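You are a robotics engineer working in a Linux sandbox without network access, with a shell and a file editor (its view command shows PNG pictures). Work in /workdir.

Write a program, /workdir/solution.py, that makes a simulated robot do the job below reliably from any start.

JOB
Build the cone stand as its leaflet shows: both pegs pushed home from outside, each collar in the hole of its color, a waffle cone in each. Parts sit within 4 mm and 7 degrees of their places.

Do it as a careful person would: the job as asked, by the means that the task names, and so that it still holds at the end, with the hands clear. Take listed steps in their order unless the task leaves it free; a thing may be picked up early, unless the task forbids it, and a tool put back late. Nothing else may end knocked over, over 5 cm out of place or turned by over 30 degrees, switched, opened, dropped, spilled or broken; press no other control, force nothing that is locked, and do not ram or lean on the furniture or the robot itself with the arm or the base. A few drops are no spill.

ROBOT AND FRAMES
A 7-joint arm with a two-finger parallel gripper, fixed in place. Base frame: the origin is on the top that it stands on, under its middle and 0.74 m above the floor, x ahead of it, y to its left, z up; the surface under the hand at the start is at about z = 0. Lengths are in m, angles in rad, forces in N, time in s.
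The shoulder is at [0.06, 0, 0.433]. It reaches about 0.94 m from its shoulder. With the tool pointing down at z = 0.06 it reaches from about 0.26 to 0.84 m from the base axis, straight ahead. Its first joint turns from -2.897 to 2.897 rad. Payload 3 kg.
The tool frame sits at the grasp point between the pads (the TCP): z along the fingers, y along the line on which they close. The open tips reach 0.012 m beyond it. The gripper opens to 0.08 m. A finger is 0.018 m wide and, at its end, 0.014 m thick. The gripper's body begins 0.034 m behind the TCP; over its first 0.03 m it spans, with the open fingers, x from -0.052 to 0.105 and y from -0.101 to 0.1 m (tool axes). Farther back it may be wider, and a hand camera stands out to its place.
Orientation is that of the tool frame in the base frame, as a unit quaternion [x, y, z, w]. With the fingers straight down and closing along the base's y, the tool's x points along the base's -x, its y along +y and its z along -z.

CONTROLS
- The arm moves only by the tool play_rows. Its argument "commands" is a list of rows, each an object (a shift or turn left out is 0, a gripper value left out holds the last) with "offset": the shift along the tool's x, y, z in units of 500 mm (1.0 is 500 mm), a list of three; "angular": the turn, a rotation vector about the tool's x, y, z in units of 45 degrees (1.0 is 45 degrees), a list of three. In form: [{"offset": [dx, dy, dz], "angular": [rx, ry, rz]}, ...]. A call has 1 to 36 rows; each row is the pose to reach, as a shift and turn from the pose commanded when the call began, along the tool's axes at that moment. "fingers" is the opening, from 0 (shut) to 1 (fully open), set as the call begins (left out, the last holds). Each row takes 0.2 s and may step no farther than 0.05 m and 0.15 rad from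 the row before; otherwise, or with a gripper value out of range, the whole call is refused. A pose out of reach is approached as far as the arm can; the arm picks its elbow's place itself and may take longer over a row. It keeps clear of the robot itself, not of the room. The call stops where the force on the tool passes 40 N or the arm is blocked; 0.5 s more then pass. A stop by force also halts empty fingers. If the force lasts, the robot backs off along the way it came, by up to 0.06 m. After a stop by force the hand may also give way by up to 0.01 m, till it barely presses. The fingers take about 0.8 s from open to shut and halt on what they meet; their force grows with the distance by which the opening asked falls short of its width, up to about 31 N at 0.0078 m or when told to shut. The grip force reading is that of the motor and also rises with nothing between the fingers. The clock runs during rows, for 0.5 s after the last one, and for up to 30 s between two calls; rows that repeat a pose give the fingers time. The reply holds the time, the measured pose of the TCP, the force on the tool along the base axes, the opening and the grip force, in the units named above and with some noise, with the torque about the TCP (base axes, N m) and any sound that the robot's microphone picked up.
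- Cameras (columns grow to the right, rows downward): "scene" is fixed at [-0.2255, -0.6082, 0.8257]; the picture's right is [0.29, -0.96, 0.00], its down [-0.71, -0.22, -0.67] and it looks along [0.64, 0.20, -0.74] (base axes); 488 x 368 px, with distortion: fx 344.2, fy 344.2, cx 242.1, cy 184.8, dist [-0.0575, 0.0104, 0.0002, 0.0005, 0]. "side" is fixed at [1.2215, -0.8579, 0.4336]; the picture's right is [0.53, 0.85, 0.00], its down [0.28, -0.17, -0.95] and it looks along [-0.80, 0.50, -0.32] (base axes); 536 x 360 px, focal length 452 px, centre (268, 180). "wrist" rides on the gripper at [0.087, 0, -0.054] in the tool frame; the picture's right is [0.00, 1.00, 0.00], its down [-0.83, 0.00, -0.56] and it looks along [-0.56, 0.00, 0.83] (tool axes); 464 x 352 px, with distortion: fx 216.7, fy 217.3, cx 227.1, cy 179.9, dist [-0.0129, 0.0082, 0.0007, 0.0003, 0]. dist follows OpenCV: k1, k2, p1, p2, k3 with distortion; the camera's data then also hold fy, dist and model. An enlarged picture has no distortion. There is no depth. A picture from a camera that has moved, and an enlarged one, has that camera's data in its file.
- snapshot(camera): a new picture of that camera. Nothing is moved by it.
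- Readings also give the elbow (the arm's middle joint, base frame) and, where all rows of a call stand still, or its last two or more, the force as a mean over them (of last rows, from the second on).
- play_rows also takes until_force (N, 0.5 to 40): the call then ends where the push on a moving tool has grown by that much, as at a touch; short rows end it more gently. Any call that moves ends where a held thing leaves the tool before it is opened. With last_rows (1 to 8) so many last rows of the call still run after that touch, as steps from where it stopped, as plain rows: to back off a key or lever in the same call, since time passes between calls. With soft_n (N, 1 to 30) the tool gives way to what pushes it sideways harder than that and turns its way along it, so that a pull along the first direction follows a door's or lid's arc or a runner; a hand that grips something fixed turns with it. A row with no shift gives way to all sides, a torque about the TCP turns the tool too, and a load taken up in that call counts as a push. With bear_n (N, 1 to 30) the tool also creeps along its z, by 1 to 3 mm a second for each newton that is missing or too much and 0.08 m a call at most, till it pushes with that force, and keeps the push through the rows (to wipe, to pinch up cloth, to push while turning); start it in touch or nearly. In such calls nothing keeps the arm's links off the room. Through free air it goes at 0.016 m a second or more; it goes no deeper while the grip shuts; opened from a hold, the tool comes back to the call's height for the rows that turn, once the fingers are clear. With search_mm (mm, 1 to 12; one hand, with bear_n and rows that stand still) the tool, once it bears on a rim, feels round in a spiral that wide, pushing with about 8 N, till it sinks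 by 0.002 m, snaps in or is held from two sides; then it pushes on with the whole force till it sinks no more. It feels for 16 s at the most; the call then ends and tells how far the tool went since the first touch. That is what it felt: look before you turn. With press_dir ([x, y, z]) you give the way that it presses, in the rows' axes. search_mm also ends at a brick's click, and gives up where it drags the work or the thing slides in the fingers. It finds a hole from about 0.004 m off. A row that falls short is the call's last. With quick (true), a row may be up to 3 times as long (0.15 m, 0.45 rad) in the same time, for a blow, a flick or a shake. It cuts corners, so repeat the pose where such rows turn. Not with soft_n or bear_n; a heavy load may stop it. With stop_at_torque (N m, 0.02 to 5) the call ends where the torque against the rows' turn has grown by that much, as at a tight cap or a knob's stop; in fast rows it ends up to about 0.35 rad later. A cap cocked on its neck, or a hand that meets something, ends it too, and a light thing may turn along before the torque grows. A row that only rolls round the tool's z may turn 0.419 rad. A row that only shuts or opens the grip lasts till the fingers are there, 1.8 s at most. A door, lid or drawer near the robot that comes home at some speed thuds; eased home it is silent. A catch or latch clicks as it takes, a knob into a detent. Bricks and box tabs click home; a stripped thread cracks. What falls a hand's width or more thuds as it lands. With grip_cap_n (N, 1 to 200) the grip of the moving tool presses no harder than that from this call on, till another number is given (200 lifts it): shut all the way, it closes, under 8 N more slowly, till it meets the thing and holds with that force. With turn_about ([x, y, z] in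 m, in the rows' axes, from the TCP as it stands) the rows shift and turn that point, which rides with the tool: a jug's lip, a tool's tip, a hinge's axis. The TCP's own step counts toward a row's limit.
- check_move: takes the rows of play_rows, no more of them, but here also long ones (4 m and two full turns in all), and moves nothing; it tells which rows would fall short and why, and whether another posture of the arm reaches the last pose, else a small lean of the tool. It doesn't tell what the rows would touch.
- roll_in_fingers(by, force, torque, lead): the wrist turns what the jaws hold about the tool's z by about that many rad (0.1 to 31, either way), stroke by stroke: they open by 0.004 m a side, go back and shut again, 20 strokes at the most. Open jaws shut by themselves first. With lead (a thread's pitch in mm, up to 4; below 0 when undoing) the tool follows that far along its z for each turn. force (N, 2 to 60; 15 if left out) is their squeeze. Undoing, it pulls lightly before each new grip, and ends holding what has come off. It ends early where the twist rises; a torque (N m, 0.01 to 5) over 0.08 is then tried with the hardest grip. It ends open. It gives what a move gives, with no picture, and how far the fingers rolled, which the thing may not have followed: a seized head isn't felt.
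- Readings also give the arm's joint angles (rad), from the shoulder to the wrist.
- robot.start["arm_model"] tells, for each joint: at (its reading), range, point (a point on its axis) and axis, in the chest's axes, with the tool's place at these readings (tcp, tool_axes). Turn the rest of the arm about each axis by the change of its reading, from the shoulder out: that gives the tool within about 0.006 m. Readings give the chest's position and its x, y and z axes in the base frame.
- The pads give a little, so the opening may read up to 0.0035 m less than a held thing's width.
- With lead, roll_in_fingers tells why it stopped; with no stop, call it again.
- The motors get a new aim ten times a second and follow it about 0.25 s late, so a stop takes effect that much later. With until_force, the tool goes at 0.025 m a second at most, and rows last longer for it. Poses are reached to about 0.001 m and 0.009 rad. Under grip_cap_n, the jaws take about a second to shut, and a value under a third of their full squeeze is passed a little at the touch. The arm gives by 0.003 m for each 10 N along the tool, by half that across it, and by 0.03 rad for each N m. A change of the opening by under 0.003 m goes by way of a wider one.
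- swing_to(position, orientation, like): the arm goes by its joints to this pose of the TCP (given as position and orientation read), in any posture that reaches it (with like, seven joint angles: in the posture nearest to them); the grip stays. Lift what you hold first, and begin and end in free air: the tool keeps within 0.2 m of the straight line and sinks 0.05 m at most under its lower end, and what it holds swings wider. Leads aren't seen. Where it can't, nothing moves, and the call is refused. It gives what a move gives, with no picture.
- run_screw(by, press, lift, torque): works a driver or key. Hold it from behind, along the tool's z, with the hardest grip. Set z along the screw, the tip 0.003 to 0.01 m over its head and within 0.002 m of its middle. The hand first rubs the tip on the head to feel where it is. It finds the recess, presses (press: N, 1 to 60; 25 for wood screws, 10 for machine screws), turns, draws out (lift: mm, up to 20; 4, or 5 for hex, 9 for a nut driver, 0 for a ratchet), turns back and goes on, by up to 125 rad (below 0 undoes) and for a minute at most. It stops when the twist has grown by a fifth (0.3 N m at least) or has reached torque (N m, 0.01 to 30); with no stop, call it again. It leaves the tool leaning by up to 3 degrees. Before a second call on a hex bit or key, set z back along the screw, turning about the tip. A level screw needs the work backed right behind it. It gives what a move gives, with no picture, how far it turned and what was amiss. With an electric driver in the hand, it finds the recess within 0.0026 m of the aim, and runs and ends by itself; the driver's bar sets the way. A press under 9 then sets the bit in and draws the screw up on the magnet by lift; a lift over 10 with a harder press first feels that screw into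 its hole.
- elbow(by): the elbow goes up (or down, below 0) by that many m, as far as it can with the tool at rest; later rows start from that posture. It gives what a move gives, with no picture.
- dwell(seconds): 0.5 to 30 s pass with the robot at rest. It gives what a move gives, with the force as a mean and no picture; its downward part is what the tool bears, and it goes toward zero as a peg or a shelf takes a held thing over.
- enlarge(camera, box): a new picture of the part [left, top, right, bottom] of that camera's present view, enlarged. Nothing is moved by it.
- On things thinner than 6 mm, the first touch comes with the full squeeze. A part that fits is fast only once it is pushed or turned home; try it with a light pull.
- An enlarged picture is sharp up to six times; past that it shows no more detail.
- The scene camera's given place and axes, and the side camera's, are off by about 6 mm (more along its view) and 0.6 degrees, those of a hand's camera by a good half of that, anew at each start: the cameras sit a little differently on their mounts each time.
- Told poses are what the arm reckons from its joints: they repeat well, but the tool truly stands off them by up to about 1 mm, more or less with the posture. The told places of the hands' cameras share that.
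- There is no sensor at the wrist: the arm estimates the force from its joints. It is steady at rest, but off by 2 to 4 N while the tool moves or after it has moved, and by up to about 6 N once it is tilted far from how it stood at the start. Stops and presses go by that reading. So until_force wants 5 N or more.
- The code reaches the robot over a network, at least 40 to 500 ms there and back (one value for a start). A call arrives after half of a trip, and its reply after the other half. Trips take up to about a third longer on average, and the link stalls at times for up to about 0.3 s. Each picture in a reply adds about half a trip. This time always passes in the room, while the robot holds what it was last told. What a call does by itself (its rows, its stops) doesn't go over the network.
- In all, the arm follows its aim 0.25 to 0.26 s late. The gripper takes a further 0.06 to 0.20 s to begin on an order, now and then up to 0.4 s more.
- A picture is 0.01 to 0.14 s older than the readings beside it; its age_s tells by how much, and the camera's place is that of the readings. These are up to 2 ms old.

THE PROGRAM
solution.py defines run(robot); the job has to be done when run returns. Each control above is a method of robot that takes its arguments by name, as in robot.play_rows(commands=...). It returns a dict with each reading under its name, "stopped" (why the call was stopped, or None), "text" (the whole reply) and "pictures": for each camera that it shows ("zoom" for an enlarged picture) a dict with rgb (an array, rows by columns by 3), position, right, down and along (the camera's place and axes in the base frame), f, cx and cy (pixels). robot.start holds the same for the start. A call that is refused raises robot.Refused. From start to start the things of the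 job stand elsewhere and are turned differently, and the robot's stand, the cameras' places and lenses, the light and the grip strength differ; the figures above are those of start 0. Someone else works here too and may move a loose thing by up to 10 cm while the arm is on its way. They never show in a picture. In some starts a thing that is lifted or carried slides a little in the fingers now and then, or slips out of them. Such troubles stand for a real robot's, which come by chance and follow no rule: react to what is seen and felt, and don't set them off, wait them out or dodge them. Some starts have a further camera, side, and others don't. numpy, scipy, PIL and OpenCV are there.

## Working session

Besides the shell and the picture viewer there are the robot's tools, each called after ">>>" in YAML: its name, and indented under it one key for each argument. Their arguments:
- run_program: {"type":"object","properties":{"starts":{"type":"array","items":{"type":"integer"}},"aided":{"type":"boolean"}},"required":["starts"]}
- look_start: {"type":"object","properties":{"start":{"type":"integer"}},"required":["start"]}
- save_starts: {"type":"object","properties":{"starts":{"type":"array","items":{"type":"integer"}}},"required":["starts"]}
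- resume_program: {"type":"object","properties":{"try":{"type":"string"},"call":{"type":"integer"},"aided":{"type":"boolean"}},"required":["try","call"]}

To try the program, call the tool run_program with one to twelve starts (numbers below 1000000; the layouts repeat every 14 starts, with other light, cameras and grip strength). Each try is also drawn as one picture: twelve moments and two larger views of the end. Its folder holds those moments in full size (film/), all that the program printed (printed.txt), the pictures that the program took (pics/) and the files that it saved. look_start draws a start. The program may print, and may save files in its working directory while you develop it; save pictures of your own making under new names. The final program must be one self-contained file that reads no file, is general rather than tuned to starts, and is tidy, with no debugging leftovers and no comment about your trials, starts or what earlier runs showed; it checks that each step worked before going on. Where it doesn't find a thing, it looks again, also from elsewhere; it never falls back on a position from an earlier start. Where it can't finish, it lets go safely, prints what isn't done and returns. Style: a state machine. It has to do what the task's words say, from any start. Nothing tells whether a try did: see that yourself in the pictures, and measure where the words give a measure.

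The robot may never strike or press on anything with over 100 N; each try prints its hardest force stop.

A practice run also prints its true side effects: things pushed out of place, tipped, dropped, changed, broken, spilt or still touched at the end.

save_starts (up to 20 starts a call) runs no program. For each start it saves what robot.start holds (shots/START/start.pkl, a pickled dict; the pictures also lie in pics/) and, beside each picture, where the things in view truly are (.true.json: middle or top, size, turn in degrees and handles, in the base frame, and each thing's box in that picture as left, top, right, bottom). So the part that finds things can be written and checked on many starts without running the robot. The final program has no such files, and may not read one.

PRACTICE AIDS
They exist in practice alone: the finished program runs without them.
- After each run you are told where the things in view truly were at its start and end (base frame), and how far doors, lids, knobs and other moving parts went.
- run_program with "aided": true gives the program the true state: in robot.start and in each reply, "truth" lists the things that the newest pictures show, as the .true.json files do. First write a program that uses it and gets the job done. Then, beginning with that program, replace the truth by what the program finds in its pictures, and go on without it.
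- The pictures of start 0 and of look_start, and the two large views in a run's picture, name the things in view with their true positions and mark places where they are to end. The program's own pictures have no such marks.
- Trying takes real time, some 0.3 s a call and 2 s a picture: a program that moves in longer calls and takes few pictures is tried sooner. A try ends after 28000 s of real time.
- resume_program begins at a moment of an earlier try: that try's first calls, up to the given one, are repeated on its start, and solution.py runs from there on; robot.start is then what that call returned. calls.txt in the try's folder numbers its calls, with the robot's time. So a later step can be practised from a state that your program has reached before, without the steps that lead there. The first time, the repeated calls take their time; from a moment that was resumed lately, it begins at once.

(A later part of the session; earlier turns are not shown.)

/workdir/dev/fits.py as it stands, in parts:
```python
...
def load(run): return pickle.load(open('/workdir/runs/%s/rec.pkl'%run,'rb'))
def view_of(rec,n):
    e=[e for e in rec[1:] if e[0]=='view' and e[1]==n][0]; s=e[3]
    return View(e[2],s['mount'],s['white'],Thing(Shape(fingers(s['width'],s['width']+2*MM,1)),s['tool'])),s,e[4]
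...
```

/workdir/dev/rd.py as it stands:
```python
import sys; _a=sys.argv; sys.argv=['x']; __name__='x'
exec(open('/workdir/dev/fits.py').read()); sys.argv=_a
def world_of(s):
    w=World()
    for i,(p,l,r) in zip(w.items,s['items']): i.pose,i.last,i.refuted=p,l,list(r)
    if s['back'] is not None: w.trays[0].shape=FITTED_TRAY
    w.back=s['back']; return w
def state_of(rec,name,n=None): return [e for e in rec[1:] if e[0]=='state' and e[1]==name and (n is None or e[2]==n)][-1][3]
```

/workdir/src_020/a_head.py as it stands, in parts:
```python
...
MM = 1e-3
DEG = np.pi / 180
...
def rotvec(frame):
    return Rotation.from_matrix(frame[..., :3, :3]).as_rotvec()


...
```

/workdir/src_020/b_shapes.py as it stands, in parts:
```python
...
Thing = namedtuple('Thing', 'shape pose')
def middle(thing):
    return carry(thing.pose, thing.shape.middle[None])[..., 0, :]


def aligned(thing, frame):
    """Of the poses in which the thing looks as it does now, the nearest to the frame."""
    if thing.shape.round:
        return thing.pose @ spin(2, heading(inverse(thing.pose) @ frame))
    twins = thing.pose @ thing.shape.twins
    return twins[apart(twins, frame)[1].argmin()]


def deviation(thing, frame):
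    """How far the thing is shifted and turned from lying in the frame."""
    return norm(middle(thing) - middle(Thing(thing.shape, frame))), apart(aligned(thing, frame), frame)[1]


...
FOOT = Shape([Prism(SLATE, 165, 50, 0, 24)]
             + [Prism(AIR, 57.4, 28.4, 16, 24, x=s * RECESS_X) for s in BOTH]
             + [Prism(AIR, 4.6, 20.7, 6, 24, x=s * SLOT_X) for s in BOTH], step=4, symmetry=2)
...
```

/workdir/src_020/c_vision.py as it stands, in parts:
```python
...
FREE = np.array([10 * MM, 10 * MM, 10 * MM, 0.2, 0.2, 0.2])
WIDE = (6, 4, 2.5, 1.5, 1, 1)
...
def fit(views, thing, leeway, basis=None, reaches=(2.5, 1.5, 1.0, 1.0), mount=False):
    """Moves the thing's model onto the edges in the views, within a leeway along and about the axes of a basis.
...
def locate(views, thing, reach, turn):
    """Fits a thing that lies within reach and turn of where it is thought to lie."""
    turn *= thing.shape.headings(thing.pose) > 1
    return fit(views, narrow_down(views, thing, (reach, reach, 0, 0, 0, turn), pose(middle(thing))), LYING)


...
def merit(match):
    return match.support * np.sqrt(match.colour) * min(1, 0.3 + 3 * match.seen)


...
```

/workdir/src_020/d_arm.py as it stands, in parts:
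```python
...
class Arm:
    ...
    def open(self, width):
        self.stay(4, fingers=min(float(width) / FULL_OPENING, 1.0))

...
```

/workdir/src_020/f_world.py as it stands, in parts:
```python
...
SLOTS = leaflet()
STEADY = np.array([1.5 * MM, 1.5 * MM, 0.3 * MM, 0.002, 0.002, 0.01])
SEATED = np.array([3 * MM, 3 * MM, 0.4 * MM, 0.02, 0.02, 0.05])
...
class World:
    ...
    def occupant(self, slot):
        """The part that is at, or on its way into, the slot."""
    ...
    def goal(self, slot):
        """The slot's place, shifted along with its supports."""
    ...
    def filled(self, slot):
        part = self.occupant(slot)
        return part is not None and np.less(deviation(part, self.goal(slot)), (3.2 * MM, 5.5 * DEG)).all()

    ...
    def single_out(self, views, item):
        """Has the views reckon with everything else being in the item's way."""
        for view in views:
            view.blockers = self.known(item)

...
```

```bash
cd /workdir && cat dev/fits.py; python3 dev/fits.py 024_start29 53 1 2; cat src/c_vision.py
```

```text
# fits.py RUN pic,pic,... [cols scale] : draws the fits of those pictures
import sys; sys.path.insert(0,'/workdir/dev')
exec(open('/workdir/dev/lib.py').read())
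SH={v:k for k,v in NAMES.items()}
def load(run): return pickle.load(open('/workdir/runs/%s/rec.pkl'%run,'rb'))
def view_of(rec,n):
    e=[e for e in rec[1:] if e[0]=='view' and e[1]==n][0]; s=e[3]
    return View(e[2],s['mount'],s['white'],Thing(Shape(fingers(s['width'],s['width']+2*MM,1)),s['tool'])),s,e[4]
if __name__=='__main__':
    rec=load(sys.argv[1]); ims=[]
    for n in map(int,sys.argv[2].split(',')):
        v,s,T=view_of(rec,abs(n))
        th=[Thing(SH[e[2]],e[4]) for e in rec[1:] if e[0]=='fit' and e[1]==n and e[4] is not None]
        ims.append(draw(v,th,float(sys.argv[4]) if len(sys.argv)>4 else 1,n))
    mont(ims,'/workdir/tmp/a.png',int(sys.argv[3]) if len(sys.argv)>3 else 3)
# ---------------------------------------------------------------- seeing

# Hue of each tint against the white of the table: log(red / green), log(blue / green) and log(brightness),
# and how far each of these may stray.
PALETTE = {
    SLATE: ((-0.02, 0.04, -1.1), (0.13, 0.15, 0.8)),
    STEEL: ((0.01, -0.02, -0.75), (0.16, 0.24, 0.7)),
    GREEN: ((-0.29, -0.14, -0.6), (0.21, 0.2, 1.0)),
    WOOD: ((0.23, -0.46, -0.4), (0.16, 0.28, 0.7)),
    WALNUT: ((0.18, -0.16, -1.2), (0.22, 0.3, 1.15)),
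    BROWN: ((0.28, -0.3, -1.4), (0.22, 0.38, 1.3)),
    WAFFLE: ((0.35, -0.65, -0.4), (0.17, 0.3, 0.9)),
    PURPLE: ((0.33, 0.53, -0.7), (0.25, 0.33, 1.1)),
    PINK: ((0.68, 0.26, -0.4), (0.35, 0.22, 1.0)),
    BLACK: ((0.04, -0.12, -1.7), (0.3, 0.3, 1.0)),
    BLUE: ((-0.16, 0.52, -0.6), (0.3, 0.32, 1.1)),
    TABLE: ((0, 0, 0), (0.1, 0.15, 0.55)),
}

LYING = np.array([30 * MM, 30 * MM, 0.3 * MM, 0.002, 0.002, 0.5])
FREE = np.array([10 * MM, 10 * MM, 10 * MM, 0.2, 0.2, 0.2])
WIDE = (6, 4, 2.5, 1.5, 1, 1)

Match = namedtuple('Match', 'pose support colour seen evidence')


def told_pose(picture):
    return from_axes(picture['position'], picture['right'], picture['down'], picture['along'])


def table_white(rgb):
    """The colour of the table, from a picture that shows much of it."""
    pixels = rgb.reshape(-1, 3)[::7]
    low, high = np.percentile(pixels.min(1), (60, 90))
    return np.median(pixels[(pixels.min(1) >= low) & (pixels.min(1) <= high)], 0)


def ridge_layers(normals):
    """Which of 8 directions in a picture each normal is nearest to."""
    return np.round(np.arctan2(normals[..., 1], normals[..., 0]) * 8 / np.pi).astype(int) % 8


class View:
    """An undistorted picture.  The camera truly stands at told @ mount."""

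    def __init__(self, picture, mount, white, hand):
        self.told = told_pose(picture)
        self.camera = self.told @ mount
        self.f, self.centre = picture['f'], np.array([picture['cx'], picture['cy']])
        self.rgb = np.asarray(picture['rgb'], np.float32) / 255
        self.size = np.array(self.rgb.shape[1::-1])
        self.white = table_white(self.rgb) if white is None else white
        self.fingers, self.blockers = [hand], []
        self.spreads = {}
        lab = cv2.GaussianBlur(cv2.cvtColor(self.rgb, cv2.COLOR_RGB2Lab), (0, 0), 1.0)
        self.slopes = [cv2.Sobel(lab, -1, 1 - k, k, scale=1 / 8) for k in (0, 1)]
        self.grain = float(np.percentile(norm(self.slopes[0]), 35))

    @property
    def eye(self):
        return self.camera[:3, 3]

    def project(self, points):
        """Pixels of points in the room, and their distances along the camera's axis."""
        axes = self.camera[:3, :3].T
        local = axes @ points.reshape(-1, 3).T - axes @ self.eye[:, None]
        depth = np.maximum(local[2], 1e-3)
        pixels = (local[:2] * (self.f / depth) + self.centre[:, None]).reshape(2, *points.shape[:-1])
        return np.moveaxis(pixels, 0, -1), depth.reshape(points.shape[:-1])

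    def covers(self, pixels):
        column, row = np.moveaxis(pixels, -1, 0)
        return (column > 2) & (column < self.size[0] - 3) & (row > 2) & (row < self.size[1] - 3)

    def normals(self, points, directions):
        """Directions in the picture across edges in the room."""
        along = self.project(points + 1e-4 * directions)[0] - self.project(points)[0]
        return unit(along[..., ::-1] * (-1, 1))

    def eye_in(self, frame):
        return carry(inverse(frame), self.eye[None])[0]

    def in_sight(self, points):
        """Which points in the room are in the picture and not behind a blocker."""
        free = self.covers(self.project(points)[0])
        for blocker in self.fingers + self.blockers:
            free[free] = ~blocker.shape.hides(carry(inverse(blocker.pose), points[free]), self.eye_in(blocker.pose))
        return free

    def edges(self, thing):
        edges = thing.shape.edges(self.eye_in(thing.pose))
        return edges[self.in_sight(carry(thing.pose, edges[:, :3]))]

    def skin(self, thing, count):
        skin = some(thing.shape.skin, 3 * count)
        skin = skin[~thing.shape.hides(skin[:, :3], self.eye_in(thing.pose))]
        return skin[self.in_sight(carry(thing.pose, skin[:, :3]))]

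    @cached_property
    def hues(self):
        red, green, blue = np.moveaxis(np.log(cv2.GaussianBlur(self.rgb, (0, 0), 1.2) / self.white + 0.04), -1, 0)
        return np.dstack([red - green, blue - green, np.maximum(np.maximum(red, green), blue)])

    @cached_property
    def tints(self):
        """For each tint, how well each pixel goes with it."""
        maps = np.zeros((TABLE + 1,) + self.rgb.shape[:2], np.float32)
        for tint, (usual, leeway) in PALETTE.items():
            maps[tint] = 1 / (1 + (((self.hues - usual) / leeway) ** 2).sum(-1) ** 3)
        return maps

    @cached_property
    def ridges(self):
        """For each of 8 directions, how clearly an edge runs across it at each pixel."""
        across, down = self.slopes
        whole = (across ** 2 + down ** 2).sum(-1) + 1e-9
        maps = []
        for angle in np.arange(8) * np.pi / 8:
            part = ((across * np.float32(np.cos(angle)) + down * np.float32(np.sin(angle))) ** 2).sum(-1)
            maps.append(part / (part + (4 * self.grain + 0.4) ** 2) * (part / whole) ** 3)
        return np.array(maps)

    def spread(self, pixels):
        """The ridges, widened by so many pixels."""
        if pixels not in self.spreads:
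            widen = np.ones((2 * pixels + 1,) * 2, np.uint8)
            self.spreads[pixels] = np.array([cv2.GaussianBlur(cv2.dilate(m, widen), (0, 0), 0.6 * pixels + 0.5)
                                             for m in self.ridges])
        return self.spreads[pixels]

    def average(self, maps, layers, pixels):
        """The mean of the maps over rows of pixels; what is out of the picture counts little."""
        column, row = np.moveaxis((pixels + 0.5).astype(int), -1, 0)
        found = maps.take((layers * self.size[1] + row) * self.size[0] + column, mode='clip')
        return np.where(self.covers(pixels), found, 0.25).mean(-1)

    def colour_score(self, poses, skin):
        return self.average(self.tints, skin[:, 3].astype(int), self.project(carry(poses, skin[:, :3]))[0])

    def edge_score(self, poses, edges, slack):
        points = carry(poses, edges[:, :3])
        pixels, depth = self.project(points)
        normals = self.normals(points, edges[:, 3:] @ poses[..., :3, :3].swapaxes(-1, -2))
        return self.average(self.spread(int(slack * self.f / depth.mean() + 0.5)), ridge_layers(normals), pixels)

    def claimed(self):
        """For each direction of the ridges, the pixels at which the blockers have edges."""
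        marks = np.zeros(self.ridges.shape, np.uint8)
        for blocker in self.blockers:
            edges = blocker.shape.edges(self.eye_in(blocker.pose))
            along = edges[:, 3:] @ blocker.pose[:3, :3].T
            points = carry(blocker.pose, edges[:, :3]) + span(0.4, 0.2)[:, None, None] * blocker.shape.step * along
            pixels, layers = self.project(points)[0], ridge_layers(self.normals(points, along))
            inside = self.covers(pixels)
            column, row = (pixels[inside] + 0.5).astype(int).T
            marks[(layers[inside] + np.array([[-1], [0], [1]])) % 8, row, column] = 1
        return np.array([cv2.dilate(layer, np.ones((3, 3), np.uint8), iterations=1 + (self.f > 300)) for layer in marks])

    def unexplained(self):
        """The view without the ridges that the blockers account for."""
        view = copy(self)
        view.ridges, view.spreads = self.ridges * (1 - np.float32(0.8) * self.claimed()), {}
        return view

    def trace(self, thing, reach):
        """Seeks the picture's edges across those of the thing, within reach.

        Gives the thing's edge points in sight, the pixels found for them, the directions sought in and
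        whether anything was found.
        """
        edges = self.edges(thing)
        points = carry(thing.pose, edges[:, :3])
        pixels, depth = self.project(points)
        normals = self.normals(points, edges[:, 3:] @ thing.pose[:3, :3].T)
        if not len(points):
            return edges[:, :3], pixels, normals, np.zeros(0, bool)
        reach = np.clip(reach * self.f / depth, 2.0, 40)[:, None]
        steps = np.arange(-int(reach.max()) - 2, int(reach.max()) + 3)
        along = normals[:, ::-1] * (-1, 1)
        lines = (pixels + np.array([-2, 0, 2])[:, None, None] * along)[:, :, None] + normals[:, None] * steps[:, None]
        slopes = np.stack([np.mean([cv2.remap(slope, line, None, cv2.INTER_LINEAR) for line in lines.astype(np.float32)], 0)
                           for slope in self.slopes], -1)
        size, askew = (norm((slopes * way[:, None, None]).sum(-1)) for way in (normals, along))
        before, here, after, steps = size[:, :-2], size[:, 1:-1], size[:, 2:], steps[1:-1]
        peaks = (here >= before) & (here > after) & (np.abs(steps) <= reach)
        peaks &= (here > 2 * self.grain + 0.15) & (here > 2.2 * askew[:, 1:-1])
        merit = peaks * here / (here + 4 * self.grain + 1) * np.exp(-1.4 * (steps / reach) ** 2)
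        best = np.arange(len(merit)), merit.argmax(1)
        between = 0.5 * (before - after)[best] / np.minimum((before - 2 * here + after)[best], -1e-9)
        found = pixels + normals * (steps[best[1]] + np.clip(between, -0.5, 0.5))[:, None]
        return edges[:, :3], found, normals, peaks[best]

    def misfit(self, frame, traced):
        """How far traced points lie off their edges (in m, at the thing), with their places and the way off."""
        points, found, normals, _ = traced
        world = carry(frame, points)
        pixels, depth = self.project(world)
        outward = np.c_[normals, -((pixels - self.centre) * normals).sum(1) / self.f] @ self.camera[:3, :3].T
        return ((pixels - found) * normals).sum(1) * depth / self.f, world, outward, depth / self.f

    def bears_out(self, thing):
        """For the thing's edge points in sight: whether the picture has an edge there, the way across, and the trace."""
        traced = self.trace(thing, 1.0 * MM)
        off, _, outward, pixel = self.misfit(thing.pose, traced)
        return traced[3] & (np.abs(off) < np.maximum(0.6 * MM, 1.2 * pixel)), outward, traced

    def borrowed(self, thing):
        """The share of the edges found for the thing that a blocker accounts for just as well."""
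        hits, _, (_, pixels, normals, _) = self.bears_out(thing)
        return self.average(self.claimed(), ridge_layers(normals[hits]), pixels[hits]) if hits.any() else 0


def fit(views, thing, leeway, basis=None, reaches=(2.5, 1.5, 1.0, 1.0), mount=False):
    """Moves the thing's model onto the edges in the views, within a leeway along and about the axes of a basis.

    With mount, the camera's seat on the hand is corrected too.
    """
    shape, start = thing.shape, thing.pose
    basis = pose(middle(thing)) if basis is None else basis
    weights = np.r_[1 / leeway, np.repeat([1 / (4 * MM), 1 / 0.01], 3) if mount else []] ** 2
    change, cameras = np.zeros(len(weights)), [view.camera for view in views]
    frame = start
    for reach in reaches:
        traces = [view.trace(Thing(shape, frame), reach * MM) for view in views]
        for _ in range(3):
            stiffness, pull = np.diag(weights), -weights * change
            for view, traced in zip(views, traces):
                off, world, outward, pixel = view.misfit(frame, traced)
                slopes = [motion_slopes(basis, world, outward)]
                slopes = np.hstack(slopes + [-motion_slopes(view.camera, world, outward)] * mount)
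                scale = np.maximum(0.2 * reach * MM, 0.5 * pixel)
                trust = traced[3] / (1 + (off / scale) ** 2) / np.maximum(0.6 * MM, 1.5 * pixel) ** 2
                stiffness += slopes.T @ (slopes * trust[:, None])
                pull -= slopes.T @ (off * trust)
            change += np.linalg.solve(stiffness, pull)
            frame = basis @ pose(change[:3], change[3:6]) @ inverse(basis) @ start
            for view, camera in zip(views, cameras) if mount else ():
                view.camera = camera @ pose(change[6:9], change[9:])
    return judge(views, Thing(shape, frame))


def motion_slopes(basis, points, directions):
    """How far points go along their directions for a shift along, or a turn about, each axis of a basis."""
    return np.c_[directions @ basis[:3, :3], np.cross(points - basis[:3, 3], directions) @ basis[:3, :3]]


def judge(views, thing):
    """How well the views bear the thing out.

    support is the share of its edges in sight that are found, and is held down where those that run one way
    are missing.  colour is the share of its surface that has the right hue, seen the share of its edges that
    is in sight, and evidence the length of the edges found, less half of those missed.
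    """
    hits, outward = (np.concatenate(rows) for rows in zip(*[view.bears_out(thing)[:2] for view in views]))
    weights = (unit(outward[:, :2]) @ spin(2, np.arange(6) * np.pi / 6)[:, :2, 0].T) ** 4
    weakest = ((hits @ weights + 2) / (weights.sum(0) + 4)).min()
    colours = [view.colour_score(thing.pose, skin) for view in views if len(skin := view.skin(thing, 100))]
    return Match(thing.pose, min(hits.sum() / (len(hits) + 5), weakest + 0.25), np.mean(colours or [0]),
                 len(hits) / len(views) / len(thing.shape.creases), (1.5 * hits - 0.5).sum() * thing.shape.step)


def nudged(views, thing, leeway, basis, shifts):
    """Close fits from starts shifted along the axes of a basis, for edges that are easily taken for their neighbours."""
    return [fit(views, Thing(thing.shape, pose(basis[:3, :3] @ shift) @ thing.pose), leeway, basis, (1.0, 1.0))
            for shift in shifts]


def slide(views, thing, reach, step, basis):
    """The pose that suits the views best among those within reach along and about the axes of a basis."""
    offsets = grid(*map(span, reach, step / np.repeat([1, thing.shape.radius], 3)))
    poses = basis @ pose(offsets[:, :3], offsets[:, 3:]) @ inverse(basis) @ thing.pose
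    scores = -0.02 * norm(offsets / (np.array(reach) + 1e-9))
    for view in views:
        edges, skin = some(view.edges(thing), 110), view.skin(thing, 30)
        if len(edges) >= 8 and len(skin) >= 2:
            scores += np.concatenate([view.edge_score(part, edges, step / 2) + 0.3 * view.colour_score(part, skin)
                                      for part in np.array_split(poses, 1 + len(poses) // 3000)])
    return Thing(thing.shape, poses[scores.argmax()])


def narrow_down(views, thing, reach, basis):
    """Seeks the thing coarsely, then finely, within reach along and about the axes of a basis."""
    reach = np.array(reach, float)
    for step in (max(3 * MM, reach[:3].max() / 7), 1.5 * MM):
        thing = slide(views, thing, reach, step, basis)
        reach = np.minimum(reach, step * np.repeat([1, 1.5 / thing.shape.radius], 3))
    return thing


def locate(views, thing, reach, turn):
    """Fits a thing that lies within reach and turn of where it is thought to lie."""
    turn *= thing.shape.headings(thing.pose) > 1
    return fit(views, narrow_down(views, thing, (reach, reach, 0, 0, 0, turn), pose(middle(thing))), LYING)


def askew(views, thing):
    """Fits a thing that lies near where it is thought to lie, but may be tilted, higher or lower."""
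    for shift, rise, step in np.array([(22.5, 18, 4.5), (4.5, 3, 1.5)]) * MM:
        tilt = shift / thing.shape.radius
        thing = slide(views, thing, (shift, shift, rise, tilt, tilt, 0), step, pose(middle(thing)))
    return fit(views, thing, FREE)


def guesses(views, shape, rest, places, step, count):
    """The poses, lying in this rest at one of the places, whose colours and edges suit the views best."""
    above = carry(inverse(rest), 2 * UP[None])[0]
    skin = some(shape.skin, 600)
    if len(np.unique(skin[:, 3])) > 1:
        skin = skin[~shape.hides(skin[:, :3], above)]
    tints, counts = np.unique(skin[:, 3], return_counts=True)
    skin = np.vstack([some(skin[skin[:, 3] == tint], int(np.ceil(30 * number / len(skin))))
                      for tint, number in zip(tints, counts)])
    hull = cv2.convexHull(carry(rest, shape.points)[:, :2].astype(np.float32))[:, 0]
    border = some(np.concatenate(np.linspace(hull, np.roll(hull, 1, 0), 6)), 24)
    border = np.c_[border * (1 + 2 * step / np.abs(hull).max(0)), np.zeros(len(border))]
    border = np.c_[carry(inverse(rest), border), np.full(len(border), tints[counts.argmax()])]
    edges = shape.edges(above)
    views = [view.unexplained() for view in views]

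    def rate(poses, count):
        return sum(view.colour_score(poses, skin) - 0.5 * view.colour_score(poses, border)
                   + 2 * view.edge_score(poses, some(edges, count), 0.6 * step) for view in views)

    period = shape.headings(rest)
    turns = spin(2, np.arange(0, period, min(0.3, 1.5 * step / shape.radius)) if period > 1 else [0.0]) @ rest
    places = pose(places)
    best = np.argsort(-np.concatenate([rate(places @ turn, 20) for turn in turns]))[:4000]
    poses = places[best % len(places)] @ turns[best // len(places)]
    scores, middles, found = rate(poses, 100), middle(Thing(shape, poses)), []
    while len(found) < count and scores.max() > 0:
        found.append(poses[scores.argmax()])
        alike = (poses[:, :3, :3] * found[-1][:3, :3]).sum((1, 2)) > 0
        scores[(norm(middles - middles[scores.argmax()]) < 20 * MM) & (alike | (len(shape.twins) > 1))] = 0
    return found


def discover(views, shape, rest, floor, count):
    """Fits the shape, lying in this rest, at its likeliest places in the views; floor gives places their heights."""
    step = np.clip(shape.radius / 10, 4 * MM, 12 * MM)
    places = floor(views[0].eye[:2] + grid(span(0.7, step), span(0.7, step)))
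    places = places[np.any([view.covers(view.project(places)[0]) for view in views], 0)]
    return [locate(views, Thing(shape, guess), 1.5 * step, min(0.3, 1.5 * step / shape.radius))
            for guess in (guesses(views, shape, rest, places, step, count) if len(places) else ())]


def merit(match):
    return match.support * np.sqrt(match.colour) * min(1, 0.3 + 3 * match.seen)


def outdoes(rival, match, margin=0.07):
    return merit(rival) > merit(match) + margin and rival.evidence > match.evidence


def overturns(shape, rival, match):
    """Whether the rival is clearly another pose than the match, and clearly a better one."""
    return np.greater(deviation(Thing(shape, rival.pose), match.pose), (2 * MM, 3 * DEG)).any() and outdoes(rival, match)
```

View /workdir/tmp/a.png

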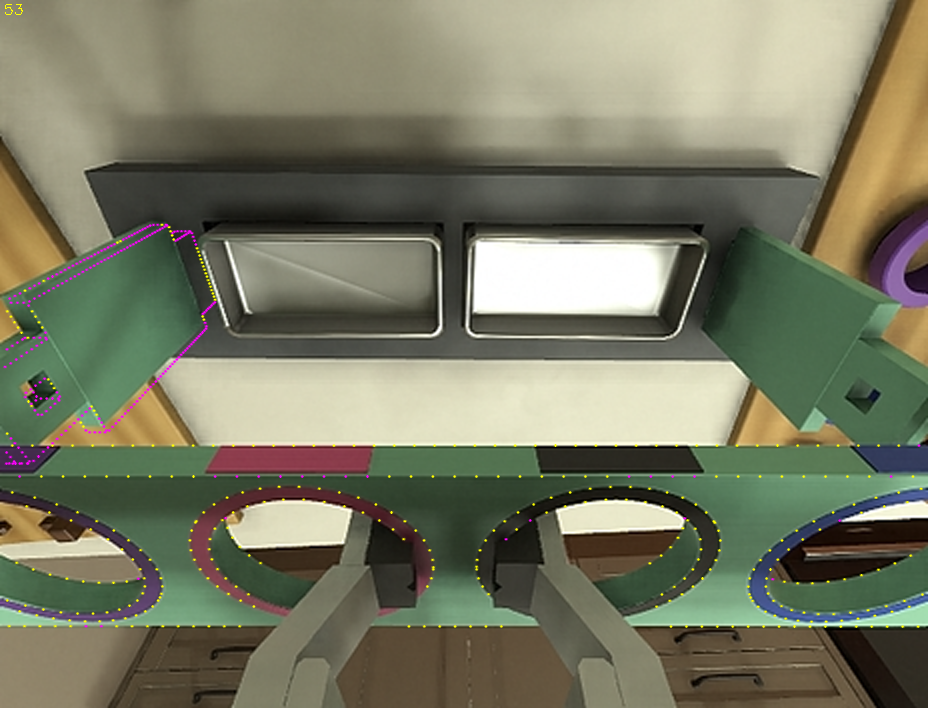

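```bash
cd /workdir && cat > /tmp/g3.py <<'E'
exec(open('/workdir/dev/rd.py').read())
rec=load('024_start29'); v,s,T=view_of(rec,53)
w=world_of(s); 
print('mount',s['mount'][:3,3]*1e3,rotvec(s['mount'])*1e3,s['drift']*1e3)
for sl in SLOTS[2:4]:
    it=w.occupant(sl); w.single_out([v],it)
    st=Thing(it.shape, aligned(Thing(it.shape, w.goal(sl)), it.pose)) if w.filled(sl) else it
    print(sl.name,w.filled(sl),middle(it)*1e3,middle(st)*1e3)
    m=fit([v],st,SEATED); print(m[1:],merit(m),middle(Thing(it.shape,m.pose))*1e3)
    l=locate([v],st,12*MM,12*DEG); print(l[1:],merit(l),middle(Thing(it.shape,l.pose))*1e3)
    r=fit([v],Thing(it.shape,l.pose),SEATED); print(r[1:],merit(r),middle(Thing(it.shape,r.pose))*1e3, deviation(Thing(it.shape,r.pose),m.pose))
    r=fit([v],st,FREE,reaches=WIDE); print(r[1:],merit(r),middle(Thing(it.shape,r.pose))*1e3, deviation(Thing(it.shape,r.pose),m.pose))
w.single_out([v],w.foot)
m=fit([v],w.foot,STEADY); print('foot',m[1:],middle(w.foot)*1e3,middle(Thing(FOOT,m.pose))*1e3)
m=fit([v],w.foot,STEADY,reaches=WIDE); print('foot',m[1:],middle(Thing(FOOT,m.pose))*1e3)
print([(t['name'],t['centre'],t['yaw']) for t in T if t['name'] in('upright','slate foot')])
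E
python3 /tmp/g3.py; grep -A12 "== calibrate" runs/024_start29/dev.txt | grep mount; grep "foot True" runs/024_start29/dev.txt; grep -h "mount" runs/024_start*/dev.txt
```

```text
mount [-0.82 -3.37 -3.57] [-5.52  2.45 -3.11] [ 1.4  -0.16  0.62]
left upright True [ 273.44 -284.1    71.09] [ 273.15 -284.69   70.97]
(np.float64(0.3130434782608696), np.float32(0.9122141), 0.4090909090909091, np.float64(-0.009000000000000001)) 0.2989875088567319 [ 272.97 -283.37   70.92]
(np.float64(0.6444444444444445), np.float32(0.9430685), 0.4, np.float64(0.215)) 0.625831045044793 [ 273.27 -281.69   70.83]
(np.float64(0.6283185840707964), np.float32(0.9499341), 0.4018181818181818, np.float64(0.20500000000000002)) 0.6123879525513776 [ 272.99 -281.94   70.67] (np.float64(0.0014490275921616642), np.float64(0.039041491756487245))
(np.float64(0.6308411214953271), np.float32(0.9565915), 0.38, np.float64(0.196)) 0.6169972756755686 [ 271.11 -282.84   68.89] (np.float64(0.0027953281136282996), np.float64(0.050648980137629945))
right upright True [ 552.92 -304.72   70.86] [ 552.45 -304.49   70.22]
(np.float64(0.7579365079365079), np.float32(0.92454755), 0.4490909090909091, np.float64(0.326)) 0.7287816946941709 [ 552.82 -303.31   70.17]
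(np.float64(0.7619047619047619), np.float32(0.9259092), 0.4490909090909091, np.float64(0.329)) 0.7331365857805524 [ 552.79 -303.21   70.19]
(np.float64(0.7609561752988048), np.float32(0.9240786), 0.44727272727272727, np.float64(0.327)) 0.7314996085318911 [ 552.83 -303.32   70.15] (np.float64(2.9005095733285344e-05), np.float64(0.0005689743090487337))
(np.float64(0.7628458498023716), np.float32(0.92090553), 0.4509090909090909, np.float64(0.331)) 0.7320560471342487 [ 553.1  -303.51   69.86] (np.float64(0.0004621686015998655), np.float64(0.003152865891288746))
foot (np.float64(0.8370927318295739), np.float32(0.9046968), 0.4036885245901639, np.float64(1.216)) [ 412.67 -294.13   11.6 ] [ 412.25 -292.54   11.37]
foot (np.float64(0.8370927318295739), np.float32(0.9046968), 0.4036885245901639, np.float64(1.216)) [ 412.25 -292.54   11.37]
[('slate foot', [0.412, -0.293, 0.012], -5.0), ('upright', [0.552, -0.305, 0.071], -5.0), ('upright', [0.273, -0.281, 0.071], -5.0)]
   mount [-1.5 -4.3 -3.9] [-7.7  1.9 -2.7] drift [ 1.4 -0.2  0. ] seat [ 86.7   0.  -53.8] sup 0.85 col 0.92 seen 0.65 ERR [-0.7  0.8 -0.1] yaw 0.8 tilt 0.1/0
   mount [-0.8 -3.4 -3.6] [-5.5  2.5 -3.1] drift [ 1.4 -0.2  0.6] seat [ 86.6  -0.  -53.2] sup 0.89 col 0.91 seen 0.66 ERR [-0.5  0.7 -0.8] yaw 0.9 tilt 0.1/0
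     foot True sup 0.74 col 0.93 seen 0.23 d [0.7 1.1 0.3] 0.0 ERR [ 0.2  1.8 -0.5] yaw 0.9 tilt 0.2/0
     foot True sup 0.82 col 0.90 seen 0.19 d [-0.2 -0.5  0.1] 0.1 ERR [-0.   1.3 -0.4] yaw 0.8 tilt 0.2/0
     foot True sup 0.88 col 0.94 seen 0.43 d [-0.6  0.3 -0.2] 0.1 ERR [-0.6  1.7 -0.6] yaw 0.9 tilt 0.2/0
     foot True sup 0.94 col 0.90 seen 0.25 d [ 0.5 -2.6  0.2] 0.1 ERR [-0.1 -0.9 -0.4] yaw 0.9 tilt 0.3/0
     foot True sup 0.72 col 0.86 seen 0.21 d [-0.1  0.3 -0. ] 0.1 ERR [-0.2 -0.6 -0.4] yaw 0.9 tilt 0.3/0
     foot True sup 0.85 col 0.92 seen 0.37 d [-0.5  0.9  0.2] 0.1 ERR [-0.7  0.3 -0.3] yaw 1.0 tilt 0.3/0
     foot True sup 0.77 col 0.89 seen 0.24 d [ 0.3  1.1 -0.2] 0.3 ERR [-0.4  1.3 -0.5] yaw 0.7 tilt 0.3/0
     foot True sup 0.89 col 0.97 seen 0.18 d [0.  0.5 0. ] 0.1 ERR [-0.3  1.8 -0.5] yaw 0.8 tilt 0.3/0
     foot True sup 0.78 col 0.89 seen 0.23 d [ 0.9  0.7 -0.1] 0.1 ERR [ 0.6  2.5 -0.6] yaw 0.9 tilt 0.3/0
     foot True sup 0.78 col 0.94 seen 0.22 d [-0.9 -3.8 -0.5] 0.1 ERR [-0.3 -1.3 -1. ] yaw 0.8 tilt 0.4/0
     foot True sup 0.71 col 0.94 seen 0.23 d [-0.3  0.4 -0.1] 0.2 ERR [-0.6 -0.9 -1.1] yaw 0.5 tilt 0.4/0
     foot True sup 0.80 col 0.95 seen 0.26 d [-0.1 -0.1  0.1] 0.4 ERR [-0.7 -1.  -1. ] yaw 0.9 tilt 0.5/0
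   mount [ 0.7 -1.  -0. ] [-3.7  3.8  0.1] drift [-1.   0.7  0. ] seat [ 86.7  -0.1 -53.9] sup 0.83 col 0.90 seen 0.65 ERR [ 0.2 -0.2  0. ] yaw 0.2 tilt 0.0/0
   mount [ 1.3  0.4 -0. ] [-1.1  2.9 -1.2] drift [-1.   0.7  0.7] seat [ 86.6  -0.  -53.2] sup 0.89 col 0.85 seen 0.65 ERR [ 0.1  0.1 -0.7] yaw 0.3 tilt 0.1/0
   mount [1.  1.  5.3] [-3.1  0.7 -0.5] drift [-0.1  1.3  0.4] seat [ 86.6   0.1 -53.3] sup 0.76 col 0.91 seen 0.65 ERR [1.1 0.1 0. ] yaw 0.0 tilt 0.1/0
   mount [1.  1.7 5.2] [-2.6  0.5 -2.2] drift [0.  1.3 0.4] seat [ 86.6   0.  -53.4] sup 0.82 col 0.87 seen 0.64 ERR [ 0.9 -0.1  0.3] yaw 0.1 tilt 0.1/0
   mount [-1.5 -4.3 -3.9] [-7.7  1.9 -2.7] drift [ 1.4 -0.2  0. ] seat [ 86.7   0.  -53.8] sup 0.85 col 0.92 seen 0.65 ERR [-0.7  0.8 -0.1] yaw 0.8 tilt 0.1/0
   mount [-0.8 -3.4 -3.6] [-5.5  2.5 -3.1] drift [ 1.4 -0.2  0.6] seat [ 86.6  -0.  -53.2] sup 0.89 col 0.91 seen 0.66 ERR [-0.5  0.7 -0.8] yaw 0.9 tilt 0.1/0
   mount [-0.9  3.6 -4.3] [4.1 3.2 2. ] drift [-0.4  1.4  0. ] seat [ 86.7  -0.  -53.8] sup 0.77 col 0.75 seen 0.64 ERR [ 0.6 -0.5 -0.4] yaw 0.3 tilt 0.1/0
   mount [-0.6  3.5 -4.4] [3.2 2.2 2. ] drift [-0.5  1.5  0.2] seat [ 86.6  -0.1 -53.6] sup 0.87 col 0.76 seen 0.63 ERR [ 0.5 -0.1 -0.6] yaw 0.3 tilt 0.1/0
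   mount [  0.8   0.  -10.5] [ 5.2  2.1 -2.1] drift [-0.7 -1.1  0.9] seat [ 85.4  -0.  -51.2] sup 0.91 col 0.89 seen 0.64 ERR [-0.7 -0.8 -1.5] yaw -0.4 tilt 0.1/0
   mount [  1.   -0.7 -10.5] [ 2.5  0.7 -1.5] drift [-0.7 -1.1  0.6] seat [ 85.4  -0.  -51.5] sup 0.89 col 0.92 seen 0.65 ERR [-0.8 -1.  -1.2] yaw -0.5 tilt 0.1/0
   mount [-0.8  1.3  2.2] [-4.4  2.   1.6] drift [ 1.2  0.8 -0.7] seat [ 86.5  -0.  -54.7] sup 0.91 col 0.81 seen 0.65 ERR [-0.4 -0.8  0.7] yaw 0.5 tilt 0.1/0
   mount [-0.5  2.1  2.3] [-3.1  0.5  0.8] drift [ 1.3  0.8 -0.1] seat [ 86.5  -0.  -54. ] sup 0.89 col 0.87 seen 0.64 ERR [-0.4 -0.6  0.2] yaw 0.4 tilt 0.1/0
```

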